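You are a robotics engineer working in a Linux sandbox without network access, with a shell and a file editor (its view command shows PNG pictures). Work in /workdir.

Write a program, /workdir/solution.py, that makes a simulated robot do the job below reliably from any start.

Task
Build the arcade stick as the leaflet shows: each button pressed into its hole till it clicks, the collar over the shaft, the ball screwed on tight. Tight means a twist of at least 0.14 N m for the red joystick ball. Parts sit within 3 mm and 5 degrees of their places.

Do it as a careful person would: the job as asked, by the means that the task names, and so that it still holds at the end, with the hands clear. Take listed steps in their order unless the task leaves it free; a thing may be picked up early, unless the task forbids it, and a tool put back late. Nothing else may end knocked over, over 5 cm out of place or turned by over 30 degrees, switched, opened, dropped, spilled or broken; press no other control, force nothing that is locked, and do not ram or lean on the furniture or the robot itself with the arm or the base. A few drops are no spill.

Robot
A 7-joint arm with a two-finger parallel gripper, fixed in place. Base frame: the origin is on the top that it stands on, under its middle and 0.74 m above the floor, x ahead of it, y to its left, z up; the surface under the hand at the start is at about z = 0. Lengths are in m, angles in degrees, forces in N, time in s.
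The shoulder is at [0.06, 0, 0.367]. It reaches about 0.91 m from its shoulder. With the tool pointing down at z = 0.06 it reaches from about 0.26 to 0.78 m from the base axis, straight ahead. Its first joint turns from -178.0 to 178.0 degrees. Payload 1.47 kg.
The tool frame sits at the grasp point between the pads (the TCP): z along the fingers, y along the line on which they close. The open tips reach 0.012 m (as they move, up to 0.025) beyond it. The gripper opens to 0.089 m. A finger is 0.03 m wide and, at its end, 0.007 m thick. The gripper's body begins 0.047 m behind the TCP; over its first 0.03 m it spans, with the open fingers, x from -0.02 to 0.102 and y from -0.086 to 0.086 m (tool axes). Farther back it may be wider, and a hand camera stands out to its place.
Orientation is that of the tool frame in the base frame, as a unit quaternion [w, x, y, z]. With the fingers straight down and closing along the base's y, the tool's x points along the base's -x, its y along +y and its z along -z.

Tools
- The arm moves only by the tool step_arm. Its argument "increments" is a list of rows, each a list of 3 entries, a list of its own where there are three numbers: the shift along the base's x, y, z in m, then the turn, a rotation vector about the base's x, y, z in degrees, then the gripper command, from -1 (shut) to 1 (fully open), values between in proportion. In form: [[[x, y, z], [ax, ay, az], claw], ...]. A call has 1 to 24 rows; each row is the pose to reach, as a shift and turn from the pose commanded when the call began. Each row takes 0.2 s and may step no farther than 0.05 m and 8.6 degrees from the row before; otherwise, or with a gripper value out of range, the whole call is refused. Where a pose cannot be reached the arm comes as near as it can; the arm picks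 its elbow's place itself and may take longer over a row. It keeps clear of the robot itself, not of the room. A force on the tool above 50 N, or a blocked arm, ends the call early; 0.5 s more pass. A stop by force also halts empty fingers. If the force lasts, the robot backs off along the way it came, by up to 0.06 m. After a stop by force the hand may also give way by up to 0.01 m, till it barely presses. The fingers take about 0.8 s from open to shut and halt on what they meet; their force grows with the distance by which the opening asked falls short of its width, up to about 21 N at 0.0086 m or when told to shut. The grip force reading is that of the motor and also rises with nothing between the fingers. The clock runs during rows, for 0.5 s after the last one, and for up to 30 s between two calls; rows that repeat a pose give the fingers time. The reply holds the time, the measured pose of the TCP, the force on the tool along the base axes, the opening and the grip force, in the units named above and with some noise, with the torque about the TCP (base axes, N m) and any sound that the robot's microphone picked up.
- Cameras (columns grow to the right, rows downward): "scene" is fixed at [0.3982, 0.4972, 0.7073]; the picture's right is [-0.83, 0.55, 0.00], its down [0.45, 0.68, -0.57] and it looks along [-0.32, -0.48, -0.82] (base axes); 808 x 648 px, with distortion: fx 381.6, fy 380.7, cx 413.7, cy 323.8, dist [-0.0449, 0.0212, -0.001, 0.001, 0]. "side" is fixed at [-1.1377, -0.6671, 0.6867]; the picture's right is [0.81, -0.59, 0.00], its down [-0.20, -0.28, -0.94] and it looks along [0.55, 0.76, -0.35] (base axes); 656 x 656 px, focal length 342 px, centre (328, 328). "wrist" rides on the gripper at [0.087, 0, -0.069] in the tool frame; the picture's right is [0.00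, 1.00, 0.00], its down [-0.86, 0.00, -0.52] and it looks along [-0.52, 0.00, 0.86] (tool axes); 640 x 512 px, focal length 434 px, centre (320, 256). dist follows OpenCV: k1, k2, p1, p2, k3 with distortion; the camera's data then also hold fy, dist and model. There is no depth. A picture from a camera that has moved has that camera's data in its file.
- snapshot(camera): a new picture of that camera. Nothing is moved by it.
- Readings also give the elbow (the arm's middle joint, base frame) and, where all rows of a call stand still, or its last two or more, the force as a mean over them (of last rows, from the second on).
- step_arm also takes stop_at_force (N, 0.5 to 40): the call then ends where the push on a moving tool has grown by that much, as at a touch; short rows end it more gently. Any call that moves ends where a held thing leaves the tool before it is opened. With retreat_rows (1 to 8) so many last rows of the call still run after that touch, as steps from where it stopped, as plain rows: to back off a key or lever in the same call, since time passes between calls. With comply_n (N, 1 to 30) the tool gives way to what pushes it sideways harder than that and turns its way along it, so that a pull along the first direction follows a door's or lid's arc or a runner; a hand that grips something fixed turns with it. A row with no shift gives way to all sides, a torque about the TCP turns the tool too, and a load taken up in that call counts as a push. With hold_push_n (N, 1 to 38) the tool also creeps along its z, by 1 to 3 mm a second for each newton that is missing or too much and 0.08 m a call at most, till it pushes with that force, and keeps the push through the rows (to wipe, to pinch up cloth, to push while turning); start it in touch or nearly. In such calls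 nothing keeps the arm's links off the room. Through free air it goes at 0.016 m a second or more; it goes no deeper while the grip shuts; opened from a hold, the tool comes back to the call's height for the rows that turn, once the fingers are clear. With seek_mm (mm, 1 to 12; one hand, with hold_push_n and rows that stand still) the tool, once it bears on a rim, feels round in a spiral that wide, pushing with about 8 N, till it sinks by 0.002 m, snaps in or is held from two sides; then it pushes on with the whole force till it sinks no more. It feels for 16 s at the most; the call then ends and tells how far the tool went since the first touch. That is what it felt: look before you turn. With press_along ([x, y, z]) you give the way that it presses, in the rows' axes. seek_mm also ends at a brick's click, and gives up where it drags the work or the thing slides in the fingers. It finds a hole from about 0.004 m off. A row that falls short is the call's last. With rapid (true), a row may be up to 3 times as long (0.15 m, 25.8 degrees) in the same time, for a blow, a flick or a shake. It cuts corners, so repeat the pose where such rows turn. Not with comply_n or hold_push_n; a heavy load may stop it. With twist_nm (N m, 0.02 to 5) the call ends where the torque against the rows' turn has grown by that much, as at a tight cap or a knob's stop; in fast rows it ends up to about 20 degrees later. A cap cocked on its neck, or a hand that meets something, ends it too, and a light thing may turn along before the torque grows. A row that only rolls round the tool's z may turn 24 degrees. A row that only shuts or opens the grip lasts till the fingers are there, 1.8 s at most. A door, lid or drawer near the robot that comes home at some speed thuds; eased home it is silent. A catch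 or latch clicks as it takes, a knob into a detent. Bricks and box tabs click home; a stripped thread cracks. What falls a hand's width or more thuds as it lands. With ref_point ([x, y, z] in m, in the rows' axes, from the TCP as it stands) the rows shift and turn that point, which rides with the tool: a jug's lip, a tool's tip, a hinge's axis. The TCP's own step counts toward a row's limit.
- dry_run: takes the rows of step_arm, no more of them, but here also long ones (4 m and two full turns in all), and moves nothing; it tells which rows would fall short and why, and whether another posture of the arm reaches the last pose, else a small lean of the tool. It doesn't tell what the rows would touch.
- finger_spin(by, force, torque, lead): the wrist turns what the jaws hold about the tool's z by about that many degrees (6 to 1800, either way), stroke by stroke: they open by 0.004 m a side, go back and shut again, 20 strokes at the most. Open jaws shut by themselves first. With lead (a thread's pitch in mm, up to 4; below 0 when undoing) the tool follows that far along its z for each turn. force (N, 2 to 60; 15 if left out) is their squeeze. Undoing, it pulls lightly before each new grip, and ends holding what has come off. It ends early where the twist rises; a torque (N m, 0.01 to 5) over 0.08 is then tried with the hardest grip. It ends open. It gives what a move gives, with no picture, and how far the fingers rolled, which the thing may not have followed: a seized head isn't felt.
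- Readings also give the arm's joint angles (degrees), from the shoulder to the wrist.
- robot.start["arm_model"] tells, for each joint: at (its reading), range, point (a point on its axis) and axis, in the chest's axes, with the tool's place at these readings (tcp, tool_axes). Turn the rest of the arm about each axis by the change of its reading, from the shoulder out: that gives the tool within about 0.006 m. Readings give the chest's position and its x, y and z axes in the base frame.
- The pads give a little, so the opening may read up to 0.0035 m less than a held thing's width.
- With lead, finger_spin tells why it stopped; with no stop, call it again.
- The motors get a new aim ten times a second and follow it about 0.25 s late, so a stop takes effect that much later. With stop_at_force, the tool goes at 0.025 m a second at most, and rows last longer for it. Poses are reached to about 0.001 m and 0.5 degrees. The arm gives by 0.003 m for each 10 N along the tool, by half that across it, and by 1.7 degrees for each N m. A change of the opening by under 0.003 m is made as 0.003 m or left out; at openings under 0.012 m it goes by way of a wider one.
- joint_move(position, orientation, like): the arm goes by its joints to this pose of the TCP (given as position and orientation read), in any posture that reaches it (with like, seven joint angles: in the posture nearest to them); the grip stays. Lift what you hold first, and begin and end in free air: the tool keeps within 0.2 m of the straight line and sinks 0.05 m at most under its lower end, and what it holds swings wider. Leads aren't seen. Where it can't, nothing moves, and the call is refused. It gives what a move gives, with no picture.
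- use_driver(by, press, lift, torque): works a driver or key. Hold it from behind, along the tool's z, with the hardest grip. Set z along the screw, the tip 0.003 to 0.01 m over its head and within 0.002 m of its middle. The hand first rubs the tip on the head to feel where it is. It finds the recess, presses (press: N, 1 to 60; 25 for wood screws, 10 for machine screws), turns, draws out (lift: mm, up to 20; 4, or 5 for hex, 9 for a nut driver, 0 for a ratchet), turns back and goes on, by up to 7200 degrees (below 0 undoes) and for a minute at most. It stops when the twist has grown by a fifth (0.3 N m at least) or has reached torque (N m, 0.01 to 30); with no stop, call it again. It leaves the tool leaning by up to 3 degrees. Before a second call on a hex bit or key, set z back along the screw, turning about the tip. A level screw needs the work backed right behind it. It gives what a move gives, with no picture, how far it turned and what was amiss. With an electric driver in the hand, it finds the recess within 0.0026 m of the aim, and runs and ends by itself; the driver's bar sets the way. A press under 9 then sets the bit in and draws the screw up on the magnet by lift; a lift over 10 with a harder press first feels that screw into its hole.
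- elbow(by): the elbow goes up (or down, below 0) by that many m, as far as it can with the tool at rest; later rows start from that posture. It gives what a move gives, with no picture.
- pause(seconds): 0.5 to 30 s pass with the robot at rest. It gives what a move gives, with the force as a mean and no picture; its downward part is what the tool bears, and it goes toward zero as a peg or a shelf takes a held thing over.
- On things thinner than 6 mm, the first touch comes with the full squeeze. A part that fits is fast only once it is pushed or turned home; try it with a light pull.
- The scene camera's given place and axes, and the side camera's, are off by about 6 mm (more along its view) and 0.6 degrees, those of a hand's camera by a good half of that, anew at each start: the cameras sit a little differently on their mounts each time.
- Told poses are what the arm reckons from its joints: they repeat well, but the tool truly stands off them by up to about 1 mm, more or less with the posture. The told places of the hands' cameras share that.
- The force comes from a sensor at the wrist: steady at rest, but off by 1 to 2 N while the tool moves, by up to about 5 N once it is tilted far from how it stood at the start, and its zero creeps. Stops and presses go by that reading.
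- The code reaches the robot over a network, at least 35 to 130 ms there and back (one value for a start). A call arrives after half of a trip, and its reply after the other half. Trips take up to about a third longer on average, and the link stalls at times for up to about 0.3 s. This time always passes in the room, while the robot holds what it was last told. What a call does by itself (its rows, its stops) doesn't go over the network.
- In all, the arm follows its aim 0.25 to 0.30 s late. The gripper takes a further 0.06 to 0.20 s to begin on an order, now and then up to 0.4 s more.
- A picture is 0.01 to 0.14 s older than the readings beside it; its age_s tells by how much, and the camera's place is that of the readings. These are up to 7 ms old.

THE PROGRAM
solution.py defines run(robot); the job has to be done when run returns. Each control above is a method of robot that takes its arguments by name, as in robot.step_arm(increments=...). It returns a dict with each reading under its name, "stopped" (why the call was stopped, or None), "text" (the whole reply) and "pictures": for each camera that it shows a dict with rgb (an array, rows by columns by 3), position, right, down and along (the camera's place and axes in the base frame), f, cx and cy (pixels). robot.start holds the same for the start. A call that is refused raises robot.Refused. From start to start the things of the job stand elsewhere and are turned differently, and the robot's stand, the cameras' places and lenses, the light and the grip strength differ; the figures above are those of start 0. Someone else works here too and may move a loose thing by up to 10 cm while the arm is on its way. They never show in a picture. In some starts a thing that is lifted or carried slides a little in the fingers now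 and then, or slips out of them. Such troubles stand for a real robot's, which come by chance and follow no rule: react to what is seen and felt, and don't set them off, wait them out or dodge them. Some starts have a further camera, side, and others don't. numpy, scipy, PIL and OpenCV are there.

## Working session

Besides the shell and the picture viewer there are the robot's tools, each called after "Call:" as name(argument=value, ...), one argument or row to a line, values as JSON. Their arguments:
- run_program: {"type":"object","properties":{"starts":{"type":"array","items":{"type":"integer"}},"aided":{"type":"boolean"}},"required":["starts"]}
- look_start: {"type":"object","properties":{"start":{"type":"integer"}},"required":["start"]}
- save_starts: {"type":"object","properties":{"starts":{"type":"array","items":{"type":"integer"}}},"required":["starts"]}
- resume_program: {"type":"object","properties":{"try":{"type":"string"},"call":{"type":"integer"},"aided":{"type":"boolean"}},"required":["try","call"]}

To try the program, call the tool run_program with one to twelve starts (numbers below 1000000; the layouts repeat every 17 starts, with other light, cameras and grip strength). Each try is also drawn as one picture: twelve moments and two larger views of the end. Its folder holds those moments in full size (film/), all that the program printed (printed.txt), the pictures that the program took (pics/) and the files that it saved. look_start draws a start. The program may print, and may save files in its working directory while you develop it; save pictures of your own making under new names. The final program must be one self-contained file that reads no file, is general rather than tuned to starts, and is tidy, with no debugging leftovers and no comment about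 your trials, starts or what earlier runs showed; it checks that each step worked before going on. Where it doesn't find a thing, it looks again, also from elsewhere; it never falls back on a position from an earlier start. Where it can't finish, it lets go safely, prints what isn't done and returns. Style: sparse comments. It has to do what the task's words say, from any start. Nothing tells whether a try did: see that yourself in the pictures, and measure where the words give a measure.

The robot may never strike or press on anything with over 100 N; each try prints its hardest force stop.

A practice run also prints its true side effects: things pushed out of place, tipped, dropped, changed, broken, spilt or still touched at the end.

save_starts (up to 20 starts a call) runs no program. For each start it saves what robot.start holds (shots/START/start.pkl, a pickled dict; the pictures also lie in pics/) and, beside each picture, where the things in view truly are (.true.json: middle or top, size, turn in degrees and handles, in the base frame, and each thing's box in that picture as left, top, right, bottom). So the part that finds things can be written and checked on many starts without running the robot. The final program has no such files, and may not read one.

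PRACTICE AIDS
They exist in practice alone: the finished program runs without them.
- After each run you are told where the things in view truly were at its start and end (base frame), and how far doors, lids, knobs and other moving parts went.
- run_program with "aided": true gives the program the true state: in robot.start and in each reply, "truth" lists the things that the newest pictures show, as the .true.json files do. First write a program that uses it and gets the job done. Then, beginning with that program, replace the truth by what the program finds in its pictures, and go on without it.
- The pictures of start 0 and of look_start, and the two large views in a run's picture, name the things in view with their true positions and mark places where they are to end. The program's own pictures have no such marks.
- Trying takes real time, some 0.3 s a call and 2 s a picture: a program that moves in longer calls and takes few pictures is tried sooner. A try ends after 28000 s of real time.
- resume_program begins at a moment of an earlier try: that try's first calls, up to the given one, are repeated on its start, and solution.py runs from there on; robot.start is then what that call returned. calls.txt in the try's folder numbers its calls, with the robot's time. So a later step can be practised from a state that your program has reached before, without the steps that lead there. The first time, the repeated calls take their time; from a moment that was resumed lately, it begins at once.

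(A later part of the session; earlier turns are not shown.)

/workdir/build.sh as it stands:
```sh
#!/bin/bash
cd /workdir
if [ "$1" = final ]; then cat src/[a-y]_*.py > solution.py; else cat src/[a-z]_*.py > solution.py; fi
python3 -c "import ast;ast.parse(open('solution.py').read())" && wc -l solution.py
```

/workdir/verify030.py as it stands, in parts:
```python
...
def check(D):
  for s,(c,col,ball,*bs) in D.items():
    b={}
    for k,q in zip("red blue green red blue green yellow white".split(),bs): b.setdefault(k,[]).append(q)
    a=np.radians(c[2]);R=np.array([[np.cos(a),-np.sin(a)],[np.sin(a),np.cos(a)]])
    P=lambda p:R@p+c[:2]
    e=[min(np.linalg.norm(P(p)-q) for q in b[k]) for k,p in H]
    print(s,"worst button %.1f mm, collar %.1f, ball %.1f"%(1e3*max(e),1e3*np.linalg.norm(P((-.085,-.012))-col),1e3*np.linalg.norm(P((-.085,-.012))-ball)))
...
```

Call:
resume_program(
  try="030_start159",
  call=154,
)

```text
start 159: the program ran to its end; ended at 226 s after 1 calls; force stops 0; side effects: none; picture: runs/033_start159/film.png
truly, at the start (base frame, m): arcade stick case middle [0.263, 0.177, 0.041], turned -83.0 degrees; white dust collar middle [0.321, 0.386, 0.013], turned -91.0 degrees; red joystick ball middle [0.322, 0.458, 0.022], turned -91.0 degrees; large red snap-in button middle [0.212, 0.46, 0.02], turned -91.0 degrees; large blue snap-in button middle [0.266, 0.387, 0.02], turned -91.0 degrees; large green snap-in button middle [0.212, -0.081, 0.02], turned -81.0 degrees; large red snap-in button middle [0.211, 0.388, 0.02], turned -91.0 degrees; large blue snap-in button middle [0.267, 0.459, 0.02], turned -91.0 degrees; large green snap-in button middle [0.223, -0.152, 0.02], turned -81.0 degrees; small yellow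 snap-in button middle [0.296, -0.056, 0.02], turned -80.0 degrees; small white snap-in button middle [0.315, -0.133, 0.02], turned 88.0 degrees; stick parts tray middle [0.266, 0.423, 0.007], turned -91.0 degrees; yellow t-shirt middle [0.249, 0.667, 0.032], its own corners (two of the hem, then the upper outer ends) [[0.244, 0.746, 0.001], [0.253, 0.674, 0.001], [0.151, 0.618, 0.001], [0.326, 0.722, 0.001]], the middle of its top edge [0.227, 0.583, 0.005], 20% lying open
truly, at the end (base frame, m): arcade stick case middle [0.263, 0.177, 0.041], turned -83.0 degrees; white dust collar middle [0.321, 0.386, 0.013], turned -91.0 degrees; red joystick ball middle [0.322, 0.458, 0.022], turned -91.0 degrees; large red snap-in button middle [0.274, 0.122, 0.042], turned -136.0 degrees; large blue snap-in button middle [0.233, 0.073, 0.042], turned -123.0 degrees; large green snap-in button middle [0.212, -0.081, 0.02], turned -81.0 degrees; large red snap-in button middle [0.215, 0.159, 0.042], turned -140.0 degrees; large blue snap-in button middle [0.259, 0.164, 0.042], turned -116.0 degrees; large green snap-in button middle [0.223, -0.152, 0.02], turned -81.0 degrees; small yellow snap-in button middle [0.325, 0.128, 0.042], turned -46.0 degrees; small white snap-in button middle [0.33, 0.084, 0.042], turned 131.0 degrees; button tray middle [0.272, -0.108, 0.006], turned -81.0 degrees; arcade stick leaflet middle [0.512, 0.181, 0.133], turned -92.0 degrees; mug middle [0.54, -0.38, 0.048], turned -50.0 degrees
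time: 224.0
position: [0.2127, -0.0824, 0.112]
orientation: [0.002, 0.97, -0.244, -0.002]
ft_force: [-0.3, 0.0, 0.7]
wrist_torque: [-0.02, -0.03, 0.01]
grip_width: 0.0504
finger_force: 0.0
joint angles: [-105.3, 15.7, 92.8, 163.1, 137.2, -23.8, -123.9]
elbow: [0.09, -0.0879, 0.65]
joints allow a turn about the tool's z of: [160.0, 0.0]
chest position: [-0.0, 0.0, 0.3669]
chest axes: [[1.0, 0.0, 0.0], [0.0, 1.0, 0.0], [0.0, 0.0, 1.0]]
time: 225.6
position: [0.2129, -0.0824, 0.112]
orientation: [0.002, 0.97, -0.244, -0.002]
ft_force: [-0.2, -0.2, 0.6]
mean force: [-0.26, -0.07, 0.62]
wrist_torque: [0.01, -0.02, 0.01]
grip_width: 0.0504
finger_force: 0.0
joint angles: [-105.3, 15.8, 92.8, 163.1, 137.2, -23.9, -123.8]
elbow: [0.09, -0.0879, 0.65]
chest position: [-0.0, 0.0, 0.3669]
chest axes: [[1.0, 0.0, 0.0], [0.0, 1.0, 0.0], [0.0, 0.0, 1.0]]
```

```bash
cd /workdir && ./build.sh final && cmp solution.py solution_030.py && echo restored
```

```text
1510 solution.py
restored
```

View /workdir/runs/030_start149/film.png

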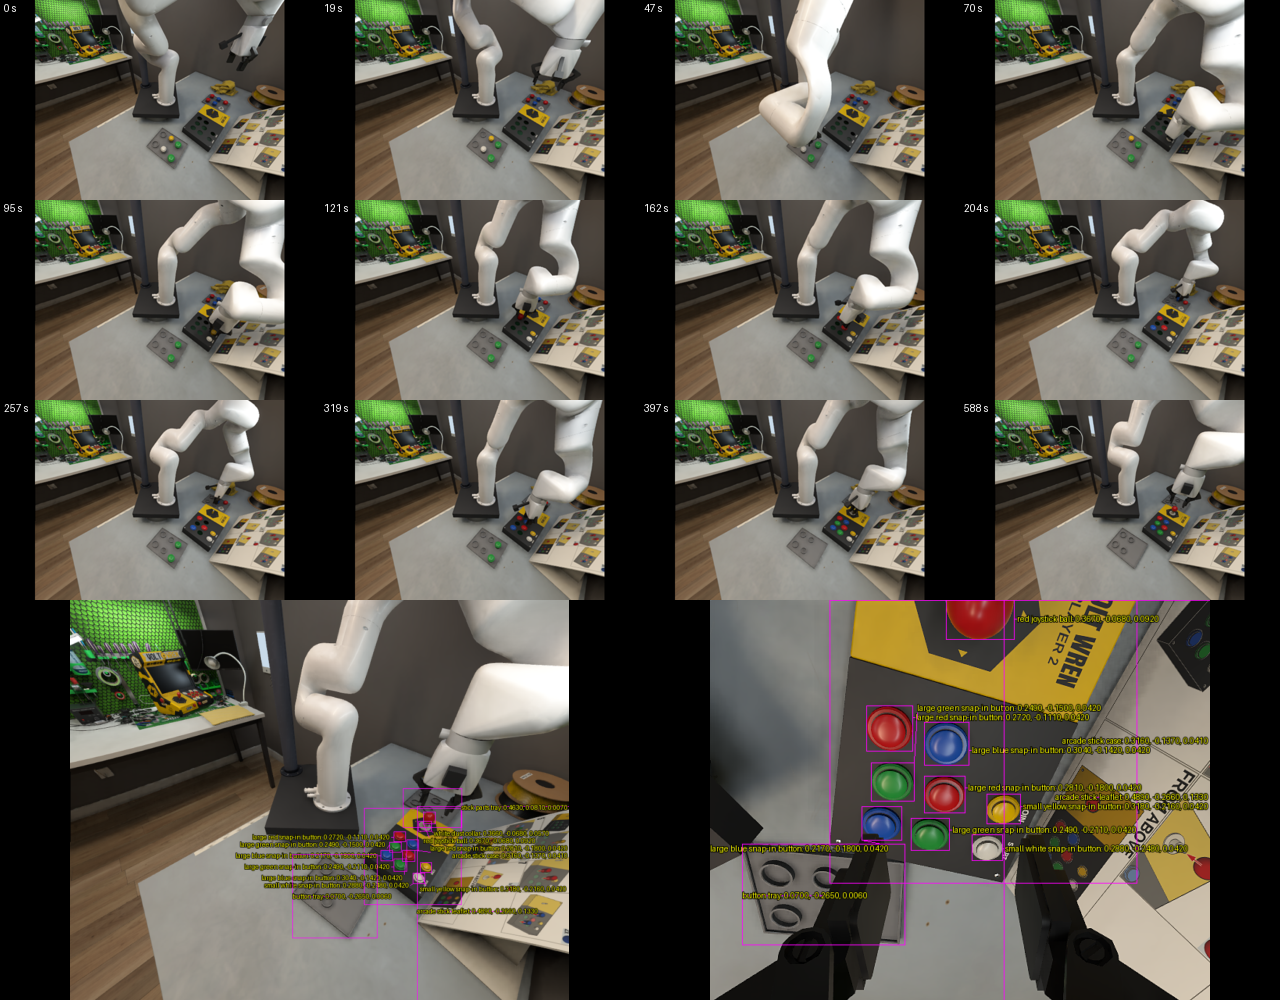

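Call:
run_program(
  starts=[160,161,162,163,164,165,166,167,168,169,170,171],
  aided=false,
)

```text
start 160: the program ran to its end; ended at 551 s after 287 calls; force stops 0; side effects: none; picture: runs/034_start160/film.png
truly, at the start (base frame, m): arcade stick case middle [0.302, 0.041, 0.041], turned -95.0 degrees; white dust collar middle [0.327, 0.301, 0.013], turned -87.0 degrees; red joystick ball middle [0.324, 0.373, 0.022], turned -87.0 degrees; large red snap-in button middle [0.214, 0.368, 0.02], turned -87.0 degrees; large blue snap-in button middle [0.272, 0.298, 0.02], turned -87.0 degrees; large green snap-in button middle [0.223, -0.183, 0.02], turned -94.0 degrees; large red snap-in button middle [0.217, 0.296, 0.02], turned -87.0 degrees; large blue snap-in button middle [0.269, 0.37, 0.02], turned -87.0 degrees; large green snap-in button middle [0.218, -0.255, 0.02], turned -94.0 degrees; small yellow snap-in button middle [0.278, -0.187, 0.02], turned -94.0 degrees; small white snap-in button middle [0.287, -0.235, 0.02], turned 71.0 degrees; arcade stick leaflet middle [0.517, 0.128, 0.133], turned -91.0 degrees; button tray middle [0.275, -0.223, 0.006], turned -94.0 degrees
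truly, at the end (base frame, m): arcade stick case middle [0.302, 0.041, 0.041], turned -95.0 degrees; white dust collar middle [0.298, 0.127, 0.057], turned -109.0 degrees; red joystick ball middle [0.298, 0.126, 0.092], turned -57.0 degrees; large red snap-in button middle [0.301, -0.015, 0.042], turned -155.0 degrees; large blue snap-in button middle [0.251, -0.055, 0.042], turned -159.0 degrees; large green snap-in button middle [0.257, -0.012, 0.042], turned 53.0 degrees; large red snap-in button middle [0.251, 0.033, 0.042], turned 157.0 degrees; large blue snap-in button middle [0.295, 0.029, 0.042], turned -149.0 degrees; large green snap-in button middle [0.295, -0.059, 0.042], turned -62.0 degrees; small yellow snap-in button middle [0.353, -0.02, 0.042], turned -61.0 degrees; small white snap-in button middle [0.349, -0.064, 0.042], turned 99.0 degrees; arcade stick leaflet middle [0.517, 0.128, 0.133], turned -91.0 degrees; button tray middle [0.274, -0.223, 0.006], turned -94.0 degrees; stick parts tray middle [0.27, 0.334, 0.007], turned -87.0 degrees
red button: the hand didn't get there (stopped in row 8: the held thing left the tool; the commanded pose is now the measured one)
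done

start 161: the program ran to its end; ended at 554 s after 272 calls; force stops 0; side effects: none; picture: runs/034_start161/film.png
truly, at the start (base frame, m): arcade stick case middle [0.279, 0.23, 0.041], turned -109.0 degrees; white dust collar middle [0.328, 0.468, 0.013], turned -87.0 degrees; red joystick ball middle [0.325, 0.54, 0.022], turned -87.0 degrees; large red snap-in button middle [0.215, 0.534, 0.02], turned -87.0 degrees; large blue snap-in button middle [0.274, 0.465, 0.02], turned -87.0 degrees; large green snap-in button middle [0.221, -0.001, 0.02], turned -93.0 degrees; large red snap-in button middle [0.219, 0.462, 0.02], turned -87.0 degrees; large blue snap-in button middle [0.27, 0.537, 0.02], turned -87.0 degrees; large green snap-in button middle [0.217, -0.073, 0.02], turned -93.0 degrees; small yellow snap-in button middle [0.328, -0.037, 0.02], turned 137.0 degrees; small white snap-in button middle [0.319, -0.099, 0.02], turned 96.0 degrees; arcade stick leaflet middle [0.536, 0.208, 0.133], turned -88.0 degrees; button tray middle [0.274, -0.041, 0.006], turned -93.0 degrees
truly, at the end (base frame, m): arcade stick case middle [0.279, 0.23, 0.041], turned -109.0 degrees; white dust collar middle [0.296, 0.314, 0.057], turned -93.0 degrees; red joystick ball middle [0.296, 0.314, 0.092], turned -88.0 degrees; large red snap-in button middle [0.228, 0.235, 0.042], turned -112.0 degrees; large blue snap-in button middle [0.207, 0.149, 0.042], turned -82.0 degrees; large green snap-in button middle [0.249, 0.135, 0.042], turned -15.0 degrees; large red snap-in button middle [0.265, 0.176, 0.042], turned -123.0 degrees; large blue snap-in button middle [0.27, 0.22, 0.042], turned -90.0 degrees; large green snap-in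 button middle [0.223, 0.19, 0.042], turned 5.0 degrees; small yellow snap-in button middle [0.314, 0.159, 0.042], turned 171.0 degrees; small white snap-in button middle [0.3, 0.117, 0.042], turned 142.0 degrees; arcade stick leaflet middle [0.536, 0.208, 0.133], turned -88.0 degrees; button tray middle [0.274, -0.041, 0.006], turned -93.0 degrees; stick parts tray middle [0.272, 0.501, 0.007], turned -87.0 degrees
done

start 162: the program ran to its end; ended at 535 s after 257 calls; force stops 0; side effects: none; picture: runs/034_start162/film.png
truly, at the start (base frame, m): arcade stick case middle [0.356, 0.23, 0.041], turned -91.0 degrees; white dust collar middle [0.378, 0.455, 0.013], turned -86.0 degrees; red joystick ball middle [0.374, 0.527, 0.022], turned -86.0 degrees; large red snap-in button middle [0.264, 0.52, 0.02], turned -86.0 degrees; large blue snap-in button middle [0.323, 0.452, 0.02], turned -86.0 degrees; large green snap-in button middle [0.28, 0.012, 0.02], turned -100.0 degrees; large red snap-in button middle [0.268, 0.448, 0.02], turned -86.0 degrees; large blue snap-in button middle [0.319, 0.523, 0.02], turned -86.0 degrees; large green snap-in button middle [0.268, -0.059, 0.02], turned -100.0 degrees; small yellow snap-in button middle [0.377, -0.065, 0.02], turned -31.0 degrees; small white snap-in button middle [0.322, -0.069, 0.02], turned -100.0 degrees; stick parts tray middle [0.321, 0.488, 0.007], turned -86.0 degrees; arcade stick leaflet middle [0.582, 0.209, 0.133], turned -88.0 degrees
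truly, at the end (base frame, m): arcade stick case middle [0.355, 0.23, 0.041], turned -91.0 degrees; white dust collar middle [0.345, 0.314, 0.057], turned -94.0 degrees; red joystick ball middle [0.345, 0.315, 0.092], turned -90.0 degrees; large red snap-in button middle [0.358, 0.174, 0.042], turned -125.0 degrees; large blue snap-in button middle [0.311, 0.131, 0.042], turned -120.0 degrees; large green snap-in button middle [0.355, 0.13, 0.042], turned -78.0 degrees; large red snap-in button middle [0.305, 0.219, 0.042], turned -102.0 degrees; large blue snap-in button middle [0.349, 0.218, 0.042], turned -103.0 degrees; large green snap-in button middle [0.314, 0.175, 0.042], turned -48.0 degrees; small yellow snap-in button middle [0.41, 0.173, 0.042], turned 9.0 degrees; small white snap-in button middle [0.409, 0.129, 0.042], turned -67.0 degrees; arcade stick leaflet middle [0.582, 0.209, 0.133], turned -88.0 degrees; stick parts tray middle [0.322, 0.487, 0.007], turned -86.0 degrees; button tray middle [0.329, -0.033, 0.006], turned -100.0 degrees
done

start 163: the program ran to its end; ended at 481 s after 249 calls; force stops 0; side effects: none; picture: runs/034_start163/film.png
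truly, at the start (base frame, m): arcade stick case middle [0.338, -0.148, 0.041], turned -137.0 degrees; white dust collar middle [0.547, 0.02, 0.013], turned -141.0 degrees; red joystick ball middle [0.602, 0.066, 0.022], turned -141.0 degrees; large red snap-in button middle [0.532, 0.151, 0.02], turned -141.0 degrees; large blue snap-in button middle [0.512, 0.062, 0.02], turned -141.0 degrees; large green snap-in button middle [0.146, -0.229, 0.02], turned -135.0 degrees; large red snap-in button middle [0.477, 0.105, 0.02], turned -141.0 degrees; large blue snap-in button middle [0.567, 0.108, 0.02], turned -141.0 degrees; large green snap-in button middle [0.095, -0.28, 0.02], turned -135.0 degrees; small yellow snap-in button middle [0.189, -0.297, 0.02], turned -96.0 degrees; small white snap-in button middle [0.17, -0.365, 0.02], turned -58.0 degrees; arcade stick leaflet middle [0.534, -0.269, 0.133], turned -136.0 degrees; button tray middle [0.159, -0.293, 0.006], turned -135.0 degrees
truly, at the end (base frame, m): arcade stick case middle [0.338, -0.148, 0.041], turned -137.0 degrees; white dust collar middle [0.392, -0.081, 0.057], turned -154.0 degrees; red joystick ball middle [0.392, -0.081, 0.092], turned -96.0 degrees; large red snap-in button middle [0.3, -0.189, 0.042], turned 167.0 degrees; large blue snap-in button middle [0.237, -0.186, 0.042], turned 168.0 degrees; large green snap-in button middle [0.27, -0.157, 0.042], turned -103.0 degrees; large red snap-in button middle [0.295, -0.12, 0.042], turned 151.0 degrees; large blue snap-in button middle [0.326, -0.152, 0.042], turned 172.0 degrees; large green snap-in button middle [0.267, -0.218, 0.042], turned -102.0 degrees; small yellow snap-in button middle [0.336, -0.227, 0.042], turned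 -66.0 degrees; small white snap-in button middle [0.304, -0.257, 0.042], turned -35.0 degrees; arcade stick leaflet middle [0.534, -0.269, 0.133], turned -136.0 degrees; button tray middle [0.159, -0.293, 0.006], turned -135.0 degrees; stick parts tray middle [0.539, 0.085, 0.007], turned -141.0 degrees
done

start 164: the program ran to its end; ended at 503 s after 248 calls; force stops 0; side effects: none; picture: runs/034_start164/film.png
truly, at the start (base frame, m): arcade stick case middle [0.432, -0.306, 0.041], turned 168.0 degrees; white dust collar middle [0.649, -0.375, 0.013], turned 180.0 degrees; red joystick ball middle [0.721, -0.375, 0.022], turned 180.0 degrees; large red snap-in button middle [0.721, -0.265, 0.02], turned 180.0 degrees; large blue snap-in button middle [0.649, -0.32, 0.02], turned 180.0 degrees; large green snap-in button middle [0.172, -0.273, 0.02], turned 173.0 degrees; large red snap-in button middle [0.649, -0.265, 0.02], turned 180.0 degrees; large blue snap-in button middle [0.721, -0.32, 0.02], turned 180.0 degrees; large green snap-in button middle [0.1, -0.265, 0.02], turned 173.0 degrees; small yellow snap-in button middle [0.138, -0.372, 0.02], turned -138.0 degrees; small white snap-in button middle [0.129, -0.321, 0.02], turned 66.0 degrees; arcade stick leaflet middle [0.462, -0.547, 0.133], turned 178.0 degrees; stick parts tray middle [0.685, -0.32, 0.007], turned 180.0 degrees; button tray middle [0.13, -0.324, 0.006], turned 173.0 degrees
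truly, at the end (base frame, m): arcade stick case middle [0.432, -0.305, 0.041], turned 168.0 degrees; white dust collar middle [0.518, -0.311, 0.057], turned 176.0 degrees; red joystick ball middle [0.518, -0.311, 0.092], turned -177.0 degrees; large red snap-in button middle [0.431, -0.254, 0.042], turned 165.0 degrees; large blue snap-in button middle [0.343, -0.244, 0.042], turned 168.0 degrees; large green snap-in button middle [0.386, -0.255, 0.042], turned -158.0 degrees; large red snap-in button middle [0.377, -0.298, 0.042], turned 157.0 degrees; large blue snap-in button middle [0.422, -0.297, 0.042], turned 164.0 degrees; large green snap-in button middle [0.334, -0.287, 0.042], turned -158.0 degrees; small yellow snap-in button middle [0.366, -0.349, 0.042], turned -113.0 degrees; small white snap-in button middle [0.323, -0.339, 0.042], turned 87.0 degrees; arcade stick leaflet middle [0.462, -0.547, 0.133], turned 178.0 degrees; stick parts tray middle [0.685, -0.32, 0.007], turned 180.0 degrees; button tray middle [0.13, -0.324, 0.006], turned 173.0 degrees
done

start 165: the program ran to its end; ended at 475 s after 247 calls; force stops 0; side effects: none; picture: runs/034_start165/film.png
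truly, at the start (base frame, m): arcade stick case middle [0.364, -0.107, 0.041], turned -139.0 degrees; white dust collar middle [0.541, 0.009, 0.013], turned -135.0 degrees; red joystick ball middle [0.592, 0.06, 0.022], turned -135.0 degrees; large red snap-in button middle [0.514, 0.137, 0.02], turned -135.0 degrees; large blue snap-in button middle [0.502, 0.048, 0.02], turned -135.0 degrees; large green snap-in button middle [0.171, -0.226, 0.02], turned -140.0 degrees; large red snap-in button middle [0.463, 0.086, 0.02], turned -135.0 degrees; large blue snap-in button middle [0.553, 0.099, 0.02], turned -135.0 degrees; large green snap-in button middle [0.116, -0.272, 0.02], turned -140.0 degrees; small yellow snap-in button middle [0.206, -0.268, 0.02], turned -140.0 degrees; small white snap-in button middle [0.176, -0.338, 0.02], turned 123.0 degrees; stick parts tray middle [0.528, 0.073, 0.007], turned -135.0 degrees; arcade stick leaflet middle [0.536, -0.262, 0.133], turned -130.0 degrees; yellow t-shirt middle [0.683, 0.26, 0.032], its own corners (two of the hem, then the upper outer ends) [[0.736, 0.319, 0.001], [0.691, 0.262, 0.001], [0.579, 0.295, 0.001], [0.776, 0.244, 0.001]], the middle of its top edge [0.608, 0.216, 0.005], 20% lying open
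truly, at the end (base frame, m): arcade stick case middle [0.364, -0.107, 0.041], turned -139.0 degrees; white dust collar middle [0.42, -0.042, 0.057], turned -142.0 degrees; red joystick ball middle [0.421, -0.042, 0.092], turned -140.0 degrees; large red snap-in button middle [0.324, -0.146, 0.042], turned -177.0 degrees; large blue snap-in button middle [0.261, -0.14, 0.042], turned -179.0 degrees; large green snap-in button middle [0.295, -0.113, 0.042], turned -98.0 degrees; large red snap-in button middle [0.322, -0.077, 0.042], turned -160.0 degrees; large blue snap-in button middle [0.351, -0.11, 0.042], turned -165.0 degrees; large green snap-in button middle [0.289, -0.173, 0.042], turned -103.0 degrees; small yellow snap-in button middle [0.358, -0.186, 0.042], turned -106.0 degrees; small white snap-in button middle [0.325, -0.214, 0.042], turned 131.0 degrees; arcade stick leaflet middle [0.536, -0.262, 0.133], turned -130.0 degrees; stick parts tray middle [0.528, 0.073, 0.007], turned -135.0 degrees; button tray middle [0.179, -0.291, 0.006], turned -140.0 degrees
done

start 166: the program ran to its end; ended at 490 s after 247 calls; force stops 0; side effects: none; picture: runs/034_start166/film.png
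truly, at the start (base frame, m): arcade stick case middle [0.316, -0.137, 0.041], turned -134.0 degrees; white dust collar middle [0.477, 0.017, 0.013], turned -135.0 degrees; red joystick ball middle [0.528, 0.068, 0.022], turned -135.0 degrees; large red snap-in button middle [0.45, 0.146, 0.02], turned -135.0 degrees; large blue snap-in button middle [0.438, 0.056, 0.02], turned -135.0 degrees; large green snap-in button middle [0.086, -0.337, 0.02], turned -113.0 degrees; large red snap-in button middle [0.399, 0.095, 0.02], turned -135.0 degrees; large blue snap-in button middle [0.489, 0.107, 0.02], turned -135.0 degrees; large green snap-in button middle [0.125, -0.271, 0.02], turned -34.0 degrees; small yellow snap-in button middle [0.091, -0.236, 0.02], turned -125.0 degrees; small white snap-in button middle [0.049, -0.295, 0.02], turned -125.0 degrees; arcade stick leaflet middle [0.489, -0.266, 0.133], turned -137.0 degrees; button tray middle [0.07, -0.265, 0.006], turned -125.0 degrees
truly, at the end (base frame, m): arcade stick case middle [0.316, -0.137, 0.041], turned -134.0 degrees; white dust collar middle [0.366, -0.067, 0.057], turned -148.0 degrees; red joystick ball middle [0.366, -0.068, 0.092], turned -150.0 degrees; large red snap-in button middle [0.28, -0.181, 0.042], turned 152.0 degrees; large blue snap-in button middle [0.217, -0.181, 0.042], turned 167.0 degrees; large green snap-in button middle [0.249, -0.211, 0.042], turned -75.0 degrees; large red snap-in button middle [0.272, -0.111, 0.042], turned 175.0 degrees; large blue snap-in button middle [0.304, -0.142, 0.042], turned 174.0 degrees; large green snap-in button middle [0.249, -0.15, 0.042], turned -11.0 degrees; small yellow snap-in button middle [0.318, -0.217, 0.042],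 turned -75.0 degrees; small white snap-in button middle [0.288, -0.248, 0.042], turned -79.0 degrees; arcade stick leaflet middle [0.489, -0.266, 0.133], turned -137.0 degrees; stick parts tray middle [0.463, 0.081, 0.007], turned -135.0 degrees; button tray middle [0.07, -0.265, 0.006], turned -125.0 degrees
done

start 167: the program ran to its end; ended at 550 s after 289 calls; force stops 0; side effects: none; picture: runs/034_start167/film.png
truly, at the start (base frame, m): arcade stick case middle [0.304, 0.11, 0.041], turned -96.0 degrees; white dust collar middle [0.373, 0.367, 0.013], turned -90.0 degrees; red joystick ball middle [0.373, 0.439, 0.022], turned -90.0 degrees; large red snap-in button middle [0.263, 0.439, 0.02], turned -90.0 degrees; large blue snap-in button middle [0.318, 0.367, 0.02], turned -90.0 degrees; large green snap-in button middle [0.286, -0.098, 0.02], turned -101.0 degrees; large red snap-in button middle [0.263, 0.367, 0.02], turned -90.0 degrees; large blue snap-in button middle [0.318, 0.439, 0.02], turned -90.0 degrees; large green snap-in button middle [0.272, -0.169, 0.02], turned -101.0 degrees; small yellow snap-in button middle [0.34, -0.108, 0.02], turned -101.0 degrees; small white snap-in button middle [0.357, -0.172, 0.02], turned -48.0 degrees; stick parts tray middle [0.318, 0.403, 0.007], turned -90.0 degrees; yellow t-shirt middle [0.299, 0.617, 0.032], its own corners (two of the hem, then the upper outer ends) [[0.294, 0.696, 0.001], [0.303, 0.624, 0.001], [0.201, 0.568, 0.001], [0.376, 0.672, 0.001]], the middle of its top edge [0.277, 0.533, 0.005], 20% lying open
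truly, at the end (base frame, m): arcade stick case middle [0.304, 0.111, 0.041], turned -96.0 degrees; white dust collar middle [0.301, 0.197, 0.057], turned -104.0 degrees; red joystick ball middle [0.301, 0.197, 0.092], turned -97.0 degrees; large red snap-in button middle [0.301, 0.055, 0.042], turned -143.0 degrees; large blue snap-in button middle [0.251, 0.016, 0.042], turned 169.0 degrees; large green snap-in button middle [0.258, 0.059, 0.042], turned -49.0 degrees; large red snap-in button middle [0.253, 0.104, 0.042], turned -168.0 degrees; large blue snap-in button middle [0.296, 0.099, 0.042], turned -128.0 degrees; large green snap-in button middle [0.295, 0.011, 0.042], turned -64.0 degrees; small yellow snap-in button middle [0.353, 0.049, 0.042], turned -72.0 degrees; small white snap-in button middle [0.348, 0.005, 0.042], turned -18.0 degrees; arcade stick leaflet middle [0.567, 0.109, 0.133], turned -87.0 degrees; button tray middle [0.333, -0.144, 0.006], turned -101.0 degrees; stick parts tray middle [0.318, 0.403, 0.007], turned -90.0 degrees
red button: the hand didn't get there (stopped in row 5: the held thing left the tool; the commanded pose is now the measured one)
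done

start 168: the program ran to its end; ended at 498 s after 255 calls; force stops 0; side effects: none; picture: runs/034_start168/film.png
truly, at the start (base frame, m): arcade stick case middle [0.253, -0.141, 0.041], turned -155.0 degrees; white dust collar middle [0.477, -0.054, 0.013], turned -135.0 degrees; red joystick ball middle [0.528, -0.003, 0.022], turned -135.0 degrees; large red snap-in button middle [0.45, 0.075, 0.02], turned -135.0 degrees; large blue snap-in button middle [0.438, -0.015, 0.02], turned -135.0 degrees; large green snap-in button middle [0.075, -0.3, 0.02], turned -135.0 degrees; large red snap-in button middle [0.399, 0.024, 0.02], turned -135.0 degrees; large blue snap-in button middle [0.489, 0.036, 0.02], turned -135.0 degrees; large green snap-in button middle [0.024, -0.351, 0.02], turned -135.0 degrees; small yellow snap-in button middle [0.114, -0.339, 0.02], turned -135.0 degrees; small white snap-in button middle [0.091, -0.392, 0.02], turned -2.0 degrees; stick parts tray middle [0.463, 0.011, 0.007], turned -135.0 degrees; yellow t-shirt middle [0.613, 0.189, 0.032], its own corners (two of the hem, then the upper outer ends) [[0.665, 0.248, 0.001], [0.62, 0.191, 0.001], [0.508, 0.224, 0.001], [0.706, 0.174, 0.001]], the middle of its top edge [0.538, 0.146, 0.005], 20% lying open; arcade stick leaflet middle [0.394, -0.373, 0.133], turned -140.0 degrees; yellow filament spool middle [0.835, 0.015, 0.09], turned -150.0 degrees; black filament spool middle [0.838, 0.017, 0.03], turned -110.0 degrees
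truly, at the end (base frame, m): arcade stick case middle [0.253, -0.141, 0.041], turned -155.0 degrees; white dust collar middle [0.326, -0.095, 0.057], turned -146.0 degrees; red joystick ball middle [0.325, -0.095, 0.092], turned -147.0 degrees; large red snap-in button middle [0.221, -0.101, 0.042], turned 180.0 degrees; large blue snap-in button middle [0.145, -0.145, 0.042], turned -83.0 degrees; large green snap-in button middle [0.185, -0.128, 0.042], turned -112.0 degrees; large red snap-in button middle [0.204, -0.168, 0.042], turned 151.0 degrees; large blue snap-in button middle [0.24, -0.141, 0.042], turned -180.0 degrees; large green snap-in button middle [0.163, -0.185, 0.042], turned -98.0 degrees; small yellow snap-in button middle [0.226, -0.216, 0.042], turned -98.0 degrees; small white snap-in button middle [0.186, -0.234, 0.042], turned 27.0 degrees; arcade stick leaflet middle [0.394, -0.373, 0.133], turned -140.0 degrees; stick parts tray middle [0.463, 0.011, 0.007], turned -135.0 degrees; button tray middle [0.088, -0.364, 0.006], turned -135.0 degrees
done

start 169: the program ran to its end; ended at 506 s after 246 calls; force stops 0; side effects: none; picture: runs/034_start169/film.png
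truly, at the start (base frame, m): arcade stick case middle [0.442, 0.017, 0.041], turned -149.0 degrees; white dust collar middle [0.653, 0.123, 0.013], turned -135.0 degrees; red joystick ball middle [0.704, 0.174, 0.022], turned -135.0 degrees; large red snap-in button middle [0.627, 0.252, 0.02], turned -135.0 degrees; large blue snap-in button middle [0.615, 0.162, 0.02], turned -135.0 degrees; large green snap-in button middle [0.252, -0.123, 0.02], turned -135.0 degrees; large red snap-in button middle [0.576, 0.201, 0.02], turned -135.0 degrees; large blue snap-in button middle [0.665, 0.213, 0.02], turned -135.0 degrees; large green snap-in button middle [0.201, -0.174, 0.02], turned -135.0 degrees; small yellow snap-in button middle [0.287, -0.245, 0.02], turned 115.0 degrees; small white snap-in button middle [0.32, -0.189, 0.02], turned 118.0 degrees; stick parts tray middle [0.64, 0.187, 0.007], turned -135.0 degrees
truly, at the end (base frame, m): arcade stick case middle [0.443, 0.017, 0.041], turned -149.0 degrees; white dust collar middle [0.509, 0.071, 0.057], turned -136.0 degrees; red joystick ball middle [0.509, 0.072, 0.092], turned -115.0 degrees; large red snap-in button middle [0.406, 0.054, 0.042], turned -155.0 degrees; large blue snap-in button middle [0.335, 0.001, 0.042], turned -149.0 degrees; large green snap-in button middle [0.374, 0.022, 0.042], turned -98.0 degrees; large red snap-in button middle [0.397, -0.015, 0.042], turned -165.0 degrees; large blue snap-in button middle [0.429, 0.016, 0.042], turned -170.0 degrees; large green snap-in button middle [0.358, -0.037, 0.042], turned -60.0 degrees; small yellow snap-in button middle [0.424, -0.06, 0.042], turned 156.0 degrees; small white snap-in button middle [0.386, -0.083, 0.042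], turned 143.0 degrees; arcade stick leaflet middle [0.637, -0.195, 0.133], turned -136.0 degrees; stick parts tray middle [0.64, 0.187, 0.007], turned -135.0 degrees; button tray middle [0.265, -0.187, 0.006], turned -135.0 degrees
done

start 170: the program ran to its end; ended at 492 s after 249 calls; force stops 0; side effects: none; picture: runs/034_start170/film.png
truly, at the start (base frame, m): arcade stick case middle [0.327, -0.028, 0.041], turned -133.0 degrees; white dust collar middle [0.547, 0.088, 0.013], turned -135.0 degrees; red joystick ball middle [0.598, 0.139, 0.022], turned -135.0 degrees; large red snap-in button middle [0.52, 0.216, 0.02], turned -135.0 degrees; large blue snap-in button middle [0.508, 0.127, 0.02], turned -135.0 degrees; large green snap-in button middle [0.137, -0.165, 0.02], turned -122.0 degrees; large red snap-in button middle [0.47, 0.165, 0.02], turned -135.0 degrees; large blue snap-in button middle [0.559, 0.177, 0.02], turned -135.0 degrees; large green snap-in button middle [0.098, -0.225, 0.02], turned -122.0 degrees; small yellow snap-in button middle [0.183, -0.194, 0.02], turned -122.0 degrees; small white snap-in button middle [0.191, -0.257, 0.02], turned 84.0 degrees; stick parts tray middle [0.534, 0.152, 0.007], turned -135.0 degrees; yellow t-shirt middle [0.683, 0.331, 0.032], its own corners (two of the hem, then the upper outer ends) [[0.736, 0.39, 0.001], [0.691, 0.333, 0.001], [0.579, 0.365, 0.001], [0.776, 0.315, 0.001]], the middle of its top edge [0.608, 0.287, 0.005], 20% lying open
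truly, at the end (base frame, m): arcade stick case middle [0.327, -0.028, 0.041], turned -132.0 degrees; white dust collar middle [0.375, 0.043, 0.057], turned -136.0 degrees; red joystick ball middle [0.375, 0.043, 0.092], turned -138.0 degrees; large red snap-in button middle [0.292, -0.072, 0.042], turned -173.0 degrees; large blue snap-in button middle [0.228, -0.073, 0.042], turned 127.0 degrees; large green snap-in button middle [0.259, -0.042, 0.042], turned 13.0 degrees; large red snap-in button middle [0.282, -0.003, 0.042], turned -164.0 degrees; large blue snap-in button middle [0.314, -0.033, 0.042], turned -167.0 degrees; large green snap-in button middle [0.261, -0.103, 0.042], turned -77.0 degrees; small yellow snap-in button middle [0.33, -0.107, 0.042], turned -100.0 degrees; small white snap-in button middle [0.301, -0.139, 0.042], turned 117.0 degrees; arcade stick leaflet middle [0.55, -0.174, 0.133], turned -130.0 degrees; button tray middle [0.164, -0.224, 0.006], turned -122.0 degrees; stick parts tray middle [0.534, 0.152, 0.007], turned -135.0 degrees
done

start 171: the program ran to its end; ended at 538 s after 286 calls; force stops 0; side effects: none; picture: runs/034_start171/film.png
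truly, at the start (base frame, m): arcade stick case middle [0.299, -0.219, 0.041], turned -130.0 degrees; white dust collar middle [0.465, -0.064, 0.013], turned -133.0 degrees; red joystick ball middle [0.514, -0.012, 0.022], turned -133.0 degrees; large red snap-in button middle [0.435, 0.064, 0.02], turned -133.0 degrees; large blue snap-in button middle [0.425, -0.026, 0.02], turned -133.0 degrees; large green snap-in button middle [0.089, -0.315, 0.02], turned -137.0 degrees; large red snap-in button middle [0.385, 0.012, 0.02], turned -133.0 degrees; large blue snap-in button middle [0.474, 0.026, 0.02], turned -133.0 degrees; large green snap-in button middle [0.036, -0.364, 0.02], turned -137.0 degrees; small yellow snap-in button middle [0.134, -0.399, 0.02], turned -57.0 degrees; small white snap-in button middle [0.074, -0.405, 0.02], turned -137.0 degrees; arcade stick leaflet middle [0.5, -0.336, 0.133], turned -135.0 degrees; button tray middle [0.1, -0.38, 0.006], turned -137.0 degrees
truly, at the end (base frame, m): arcade stick case middle [0.299, -0.219, 0.041], turned -130.0 degrees; white dust collar middle [0.345, -0.146, 0.057], turned -153.0 degrees; red joystick ball middle [0.344, -0.146, 0.092], turned -153.0 degrees; large red snap-in button middle [0.266, -0.264, 0.042], turned 166.0 degrees; large blue snap-in button middle [0.202, -0.268, 0.042], turned 165.0 degrees; large green snap-in button middle [0.232, -0.236, 0.042], turned -108.0 degrees; large red snap-in button middle [0.253, -0.196, 0.042], turned 174.0 degrees; large blue snap-in button middle [0.286, -0.224, 0.042], turned 176.0 degrees; large green snap-in button middle [0.236, -0.296, 0.042], turned -102.0 degrees; small yellow snap-in button middle [0.305, -0.298, 0.042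], turned -29.0 degrees; small white snap-in button middle [0.277, -0.331, 0.042], turned -104.0 degrees; arcade stick leaflet middle [0.5, -0.336, 0.133], turned -135.0 degrees; button tray middle [0.1, -0.38, 0.006], turned -137.0 degrees; stick parts tray middle [0.45, 0.0, 0.007], turned -133.0 degrees
red button: the hand didn't get there (stopped in row 17: the held thing left the tool; the commanded pose is now the measured one)
done
```

```bash
cd /workdir && cat > verify034.py <<'E'
from verify030 import check
check({
160:[(.302,.041,-95),(.298,.127),(.298,.126),(.301,-.015),(.251,-.055),(.257,-.012),(.251,.033),(.295,.029),(.295,-.059),(.353,-.02),(.349,-.064)],
161:[(.279,.23,-109),(.296,.314),(.296,.314),(.228,.235),(.207,.149),(.249,.135),(.265,.176),(.27,.22),(.223,.19),(.314,.159),(.3,.117)],
162:[(.355,.23,-91),(.345,.314),(.345,.315),(.358,.174),(.311,.131),(.355,.13),(.305,.219),(.349,.218),(.314,.175),(.41,.173),(.409,.129)],
163:[(.338,-.148,-137),(.392,-.081),(.392,-.081),(.3,-.189),(.237,-.186),(.27,-.157),(.295,-.12),(.326,-.152),(.267,-.218),(.336,-.227),(.304,-.257)],
164:[(.432,-.305,168),(.518,-.311),(.518,-.311),(.431,-.254),(.343,-.244),(.386,-.255),(.377,-.298),(.422,-.297),(.334,-.287),(.366,-.349),(.323,-.339)],
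165:[(.364,-.107,-139),(.42,-.042),(.421,-.042),(.324,-.146),(.261,-.14),(.295,-.113),(.322,-.077),(.351,-.11),(.289,-.173),(.358,-.186),(.325,-.214)],
166:[(.316,-.137,-134),(.366,-.067),(.366,-.068),(.28,-.181),(.217,-.181),(.249,-.211),(.272,-.111),(.304,-.142),(.249,-.15),(.318,-.217),(.288,-.248)],
167:[(.304,.111,-96),(.301,.197),(.301,.197),(.301,.055),(.251,.016),(.258,.059),(.253,.104),(.296,.099),(.295,.011),(.353,.049),(.348,.005)],
168:[(.253,-.141,-155),(.326,-.095),(.325,-.095),(.221,-.101),(.145,-.145),(.185,-.128),(.204,-.168),(.24,-.141),(.163,-.185),(.226,-.216),(.186,-.234)],
169:[(.443,.017,-149),(.509,.071),(.509,.072),(.406,.054),(.335,.001),(.374,.022),(.397,-.015),(.429,.016),(.358,-.037),(.424,-.06),(.386,-.083)],
170:[(.327,-.028,-132),(.375,.043),(.375,.043),(.292,-.072),(.228,-.073),(.259,-.042),(.282,-.003),(.314,-.033),(.261,-.103),(.33,-.107),(.301,-.139)],
171:[(.299,-.219,-130),(.345,-.146),(.344,-.146),(.266,-.264),(.202,-.268),(.232,-.236),(.253,-.196),(.286,-.224),(.236,-.296),(.305,-.298),(.277,-.331)],
})
E
python3 verify034.py
python3 - <<'E'
import glob, cv2, numpy as np
rows=[]
for d in ['030_start149','034_start160','034_start167','034_start171']:
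    fs=sorted(glob.glob(f'/workdir/runs/{d}/pics/*_wrist.png'))
    print(d,len(fs))
    ims=[]
    lo=19 if d!='030_start149' else 27
    for f in fs[lo:lo+16]:
        im=cv2.resize(cv2.imread(f),(240,192)); cv2.putText(im,d[-3:]+':'+f.split('/')[-1][:3],(3,14),0,0.5,(0,255,255),1); ims.append(im)
    rows+= [np.hstack(ims[:8]),np.hstack(ims[8:])]
cv2.imwrite('/workdir/v/m.jpg',np.vstack(rows))
E
```

```text
160 worst button 0.8 mm, collar 0.6, ball 0.9
161 worst button 0.8 mm, collar 0.7, ball 0.7
162 worst button 0.4 mm, collar 1.3, ball 0.6
163 worst button 1.0 mm, collar 0.3, ball 0.3
164 worst button 1.0 mm, collar 0.4, ball 0.4
165 worst button 1.4 mm, collar 0.3, ball 0.7
166 worst button 1.4 mm, collar 0.7, ball 0.6
167 worst button 1.4 mm, collar 0.2, ball 0.2
168 worst button 0.6 mm, collar 1.3, ball 0.8
169 worst button 1.0 mm, collar 0.7, ball 1.2
170 worst button 1.5 mm, collar 0.2, ball 0.2
171 worst button 0.9 mm, collar 0.6, ball 0.5
030_start149 72
034_start160 71
034_start167 71
034_start171 69
```

View /workdir/v/m.jpg

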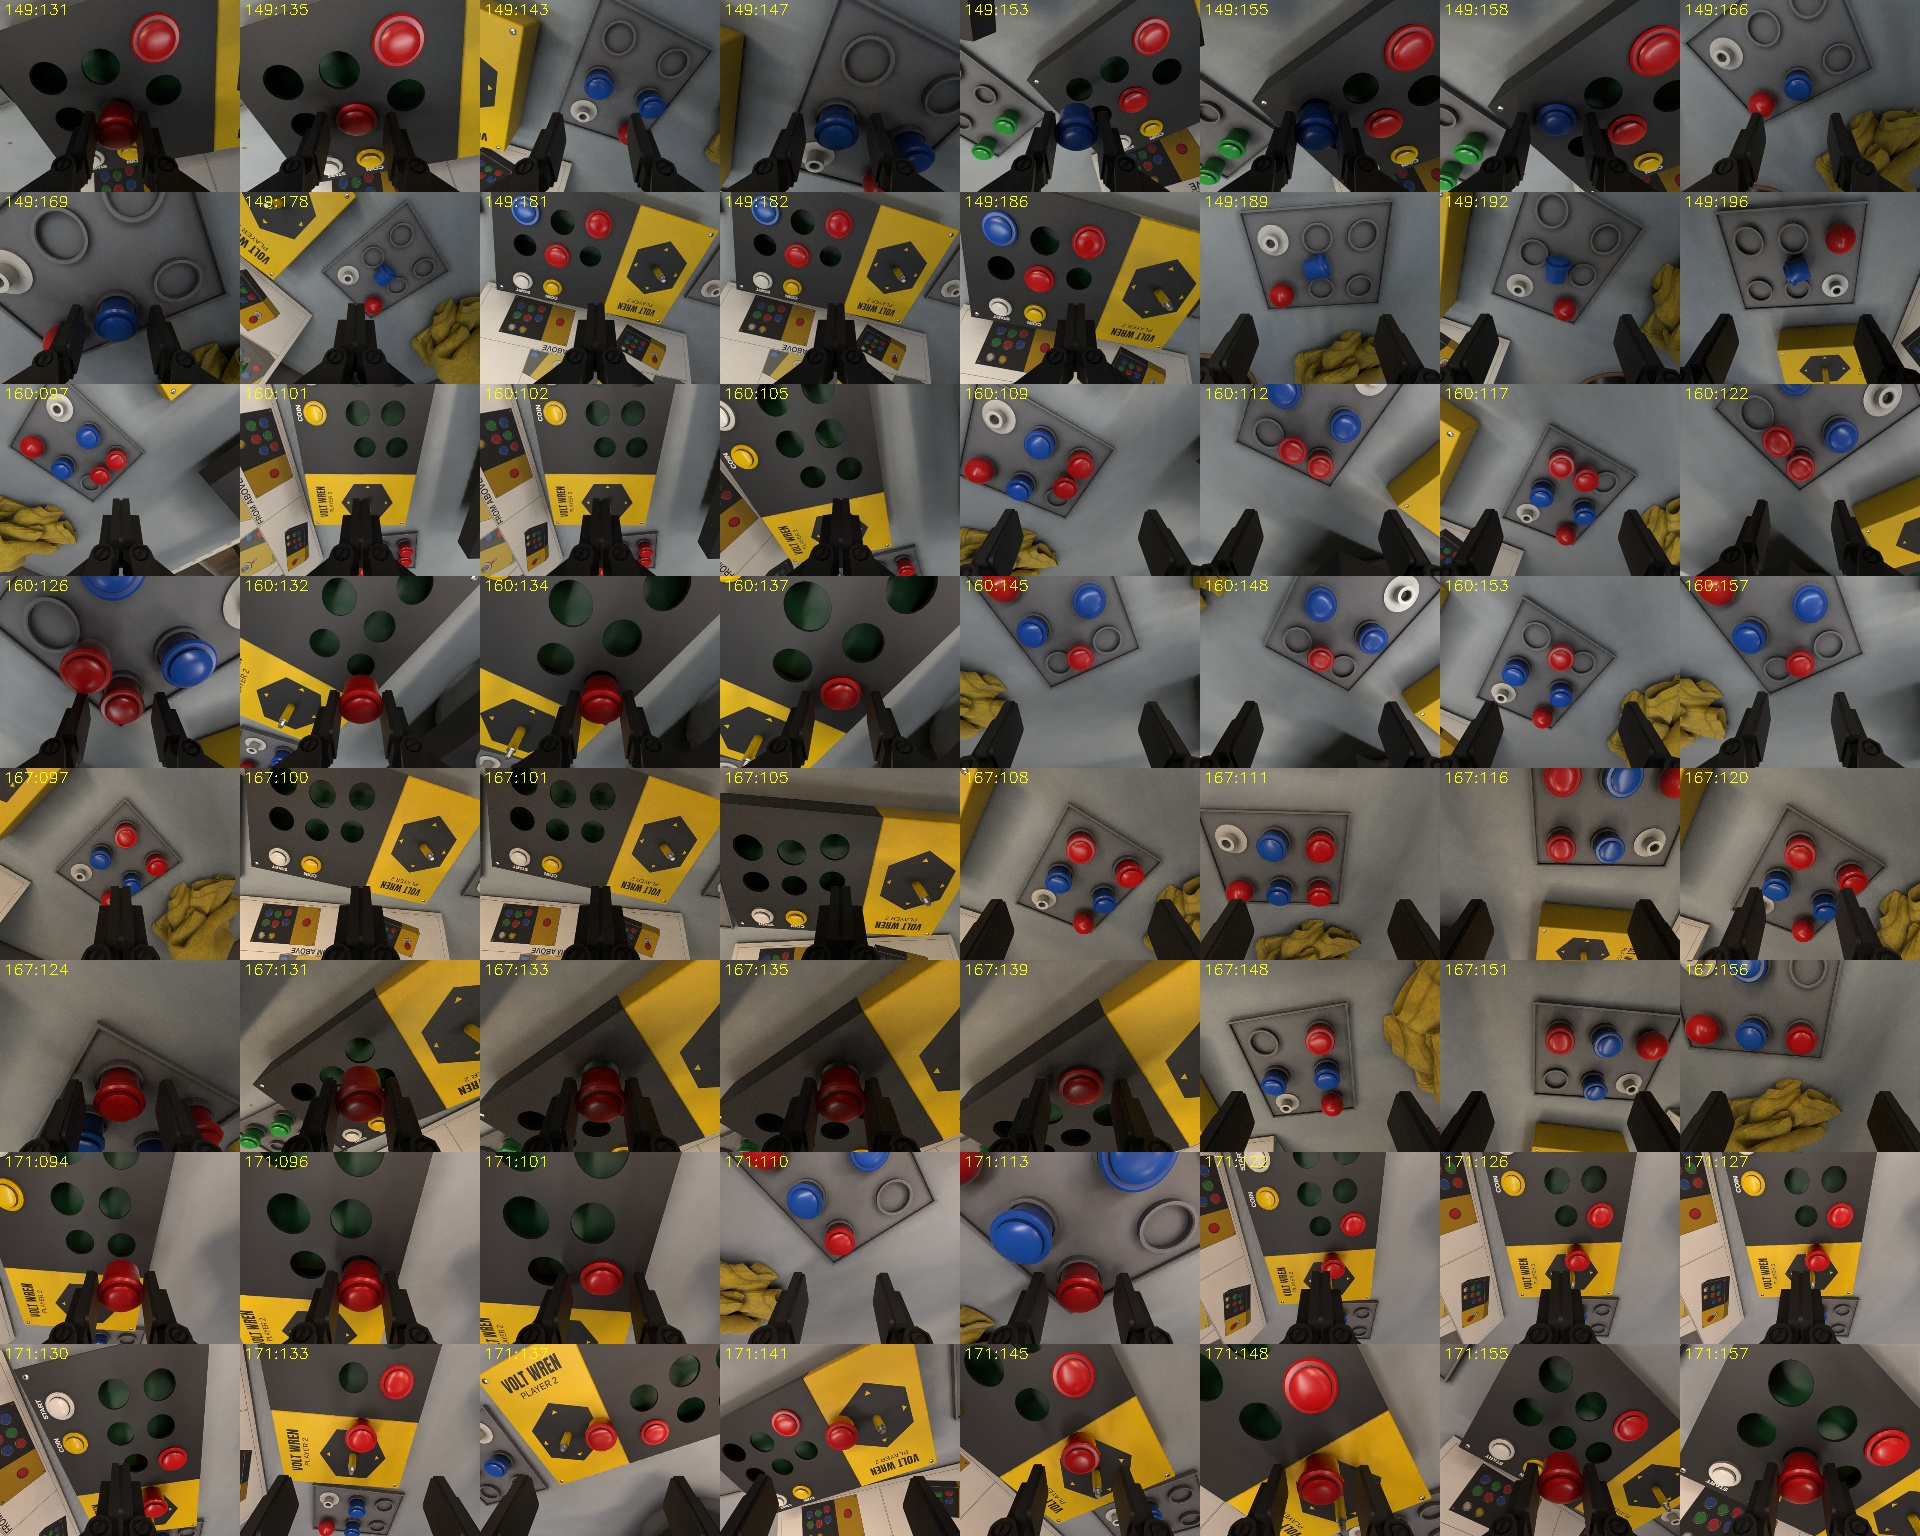

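```bash
cd /workdir && cmp solution.py runs/034_start171/solution.py && cmp solution.py runs/030_start148/solution.py && echo same; grep -n "open(\|pickle\|truth\|trace" solution.py; cat runs/030_*/printed.txt runs/034_*/printed.txt | cut -c1-110 | sort | uniq -c
```

```text
same
      1 blue button: the hand didn't get there (stopped in row 8: the held thing left the tool; the commanded pose is 
     24 done
      1 green button: the hand didn't get there (stopped in row 1: the arm was blocked (arm near the robot's body); th
      1 red button: the hand didn't get there (stopped in row 17: the held thing left the tool; the commanded pose is 
      1 red button: the hand didn't get there (stopped in row 5: the held thing left the tool; the commanded pose is n
      1 red button: the hand didn't get there (stopped in row 8: the held thing left the tool; the commanded pose is n
```

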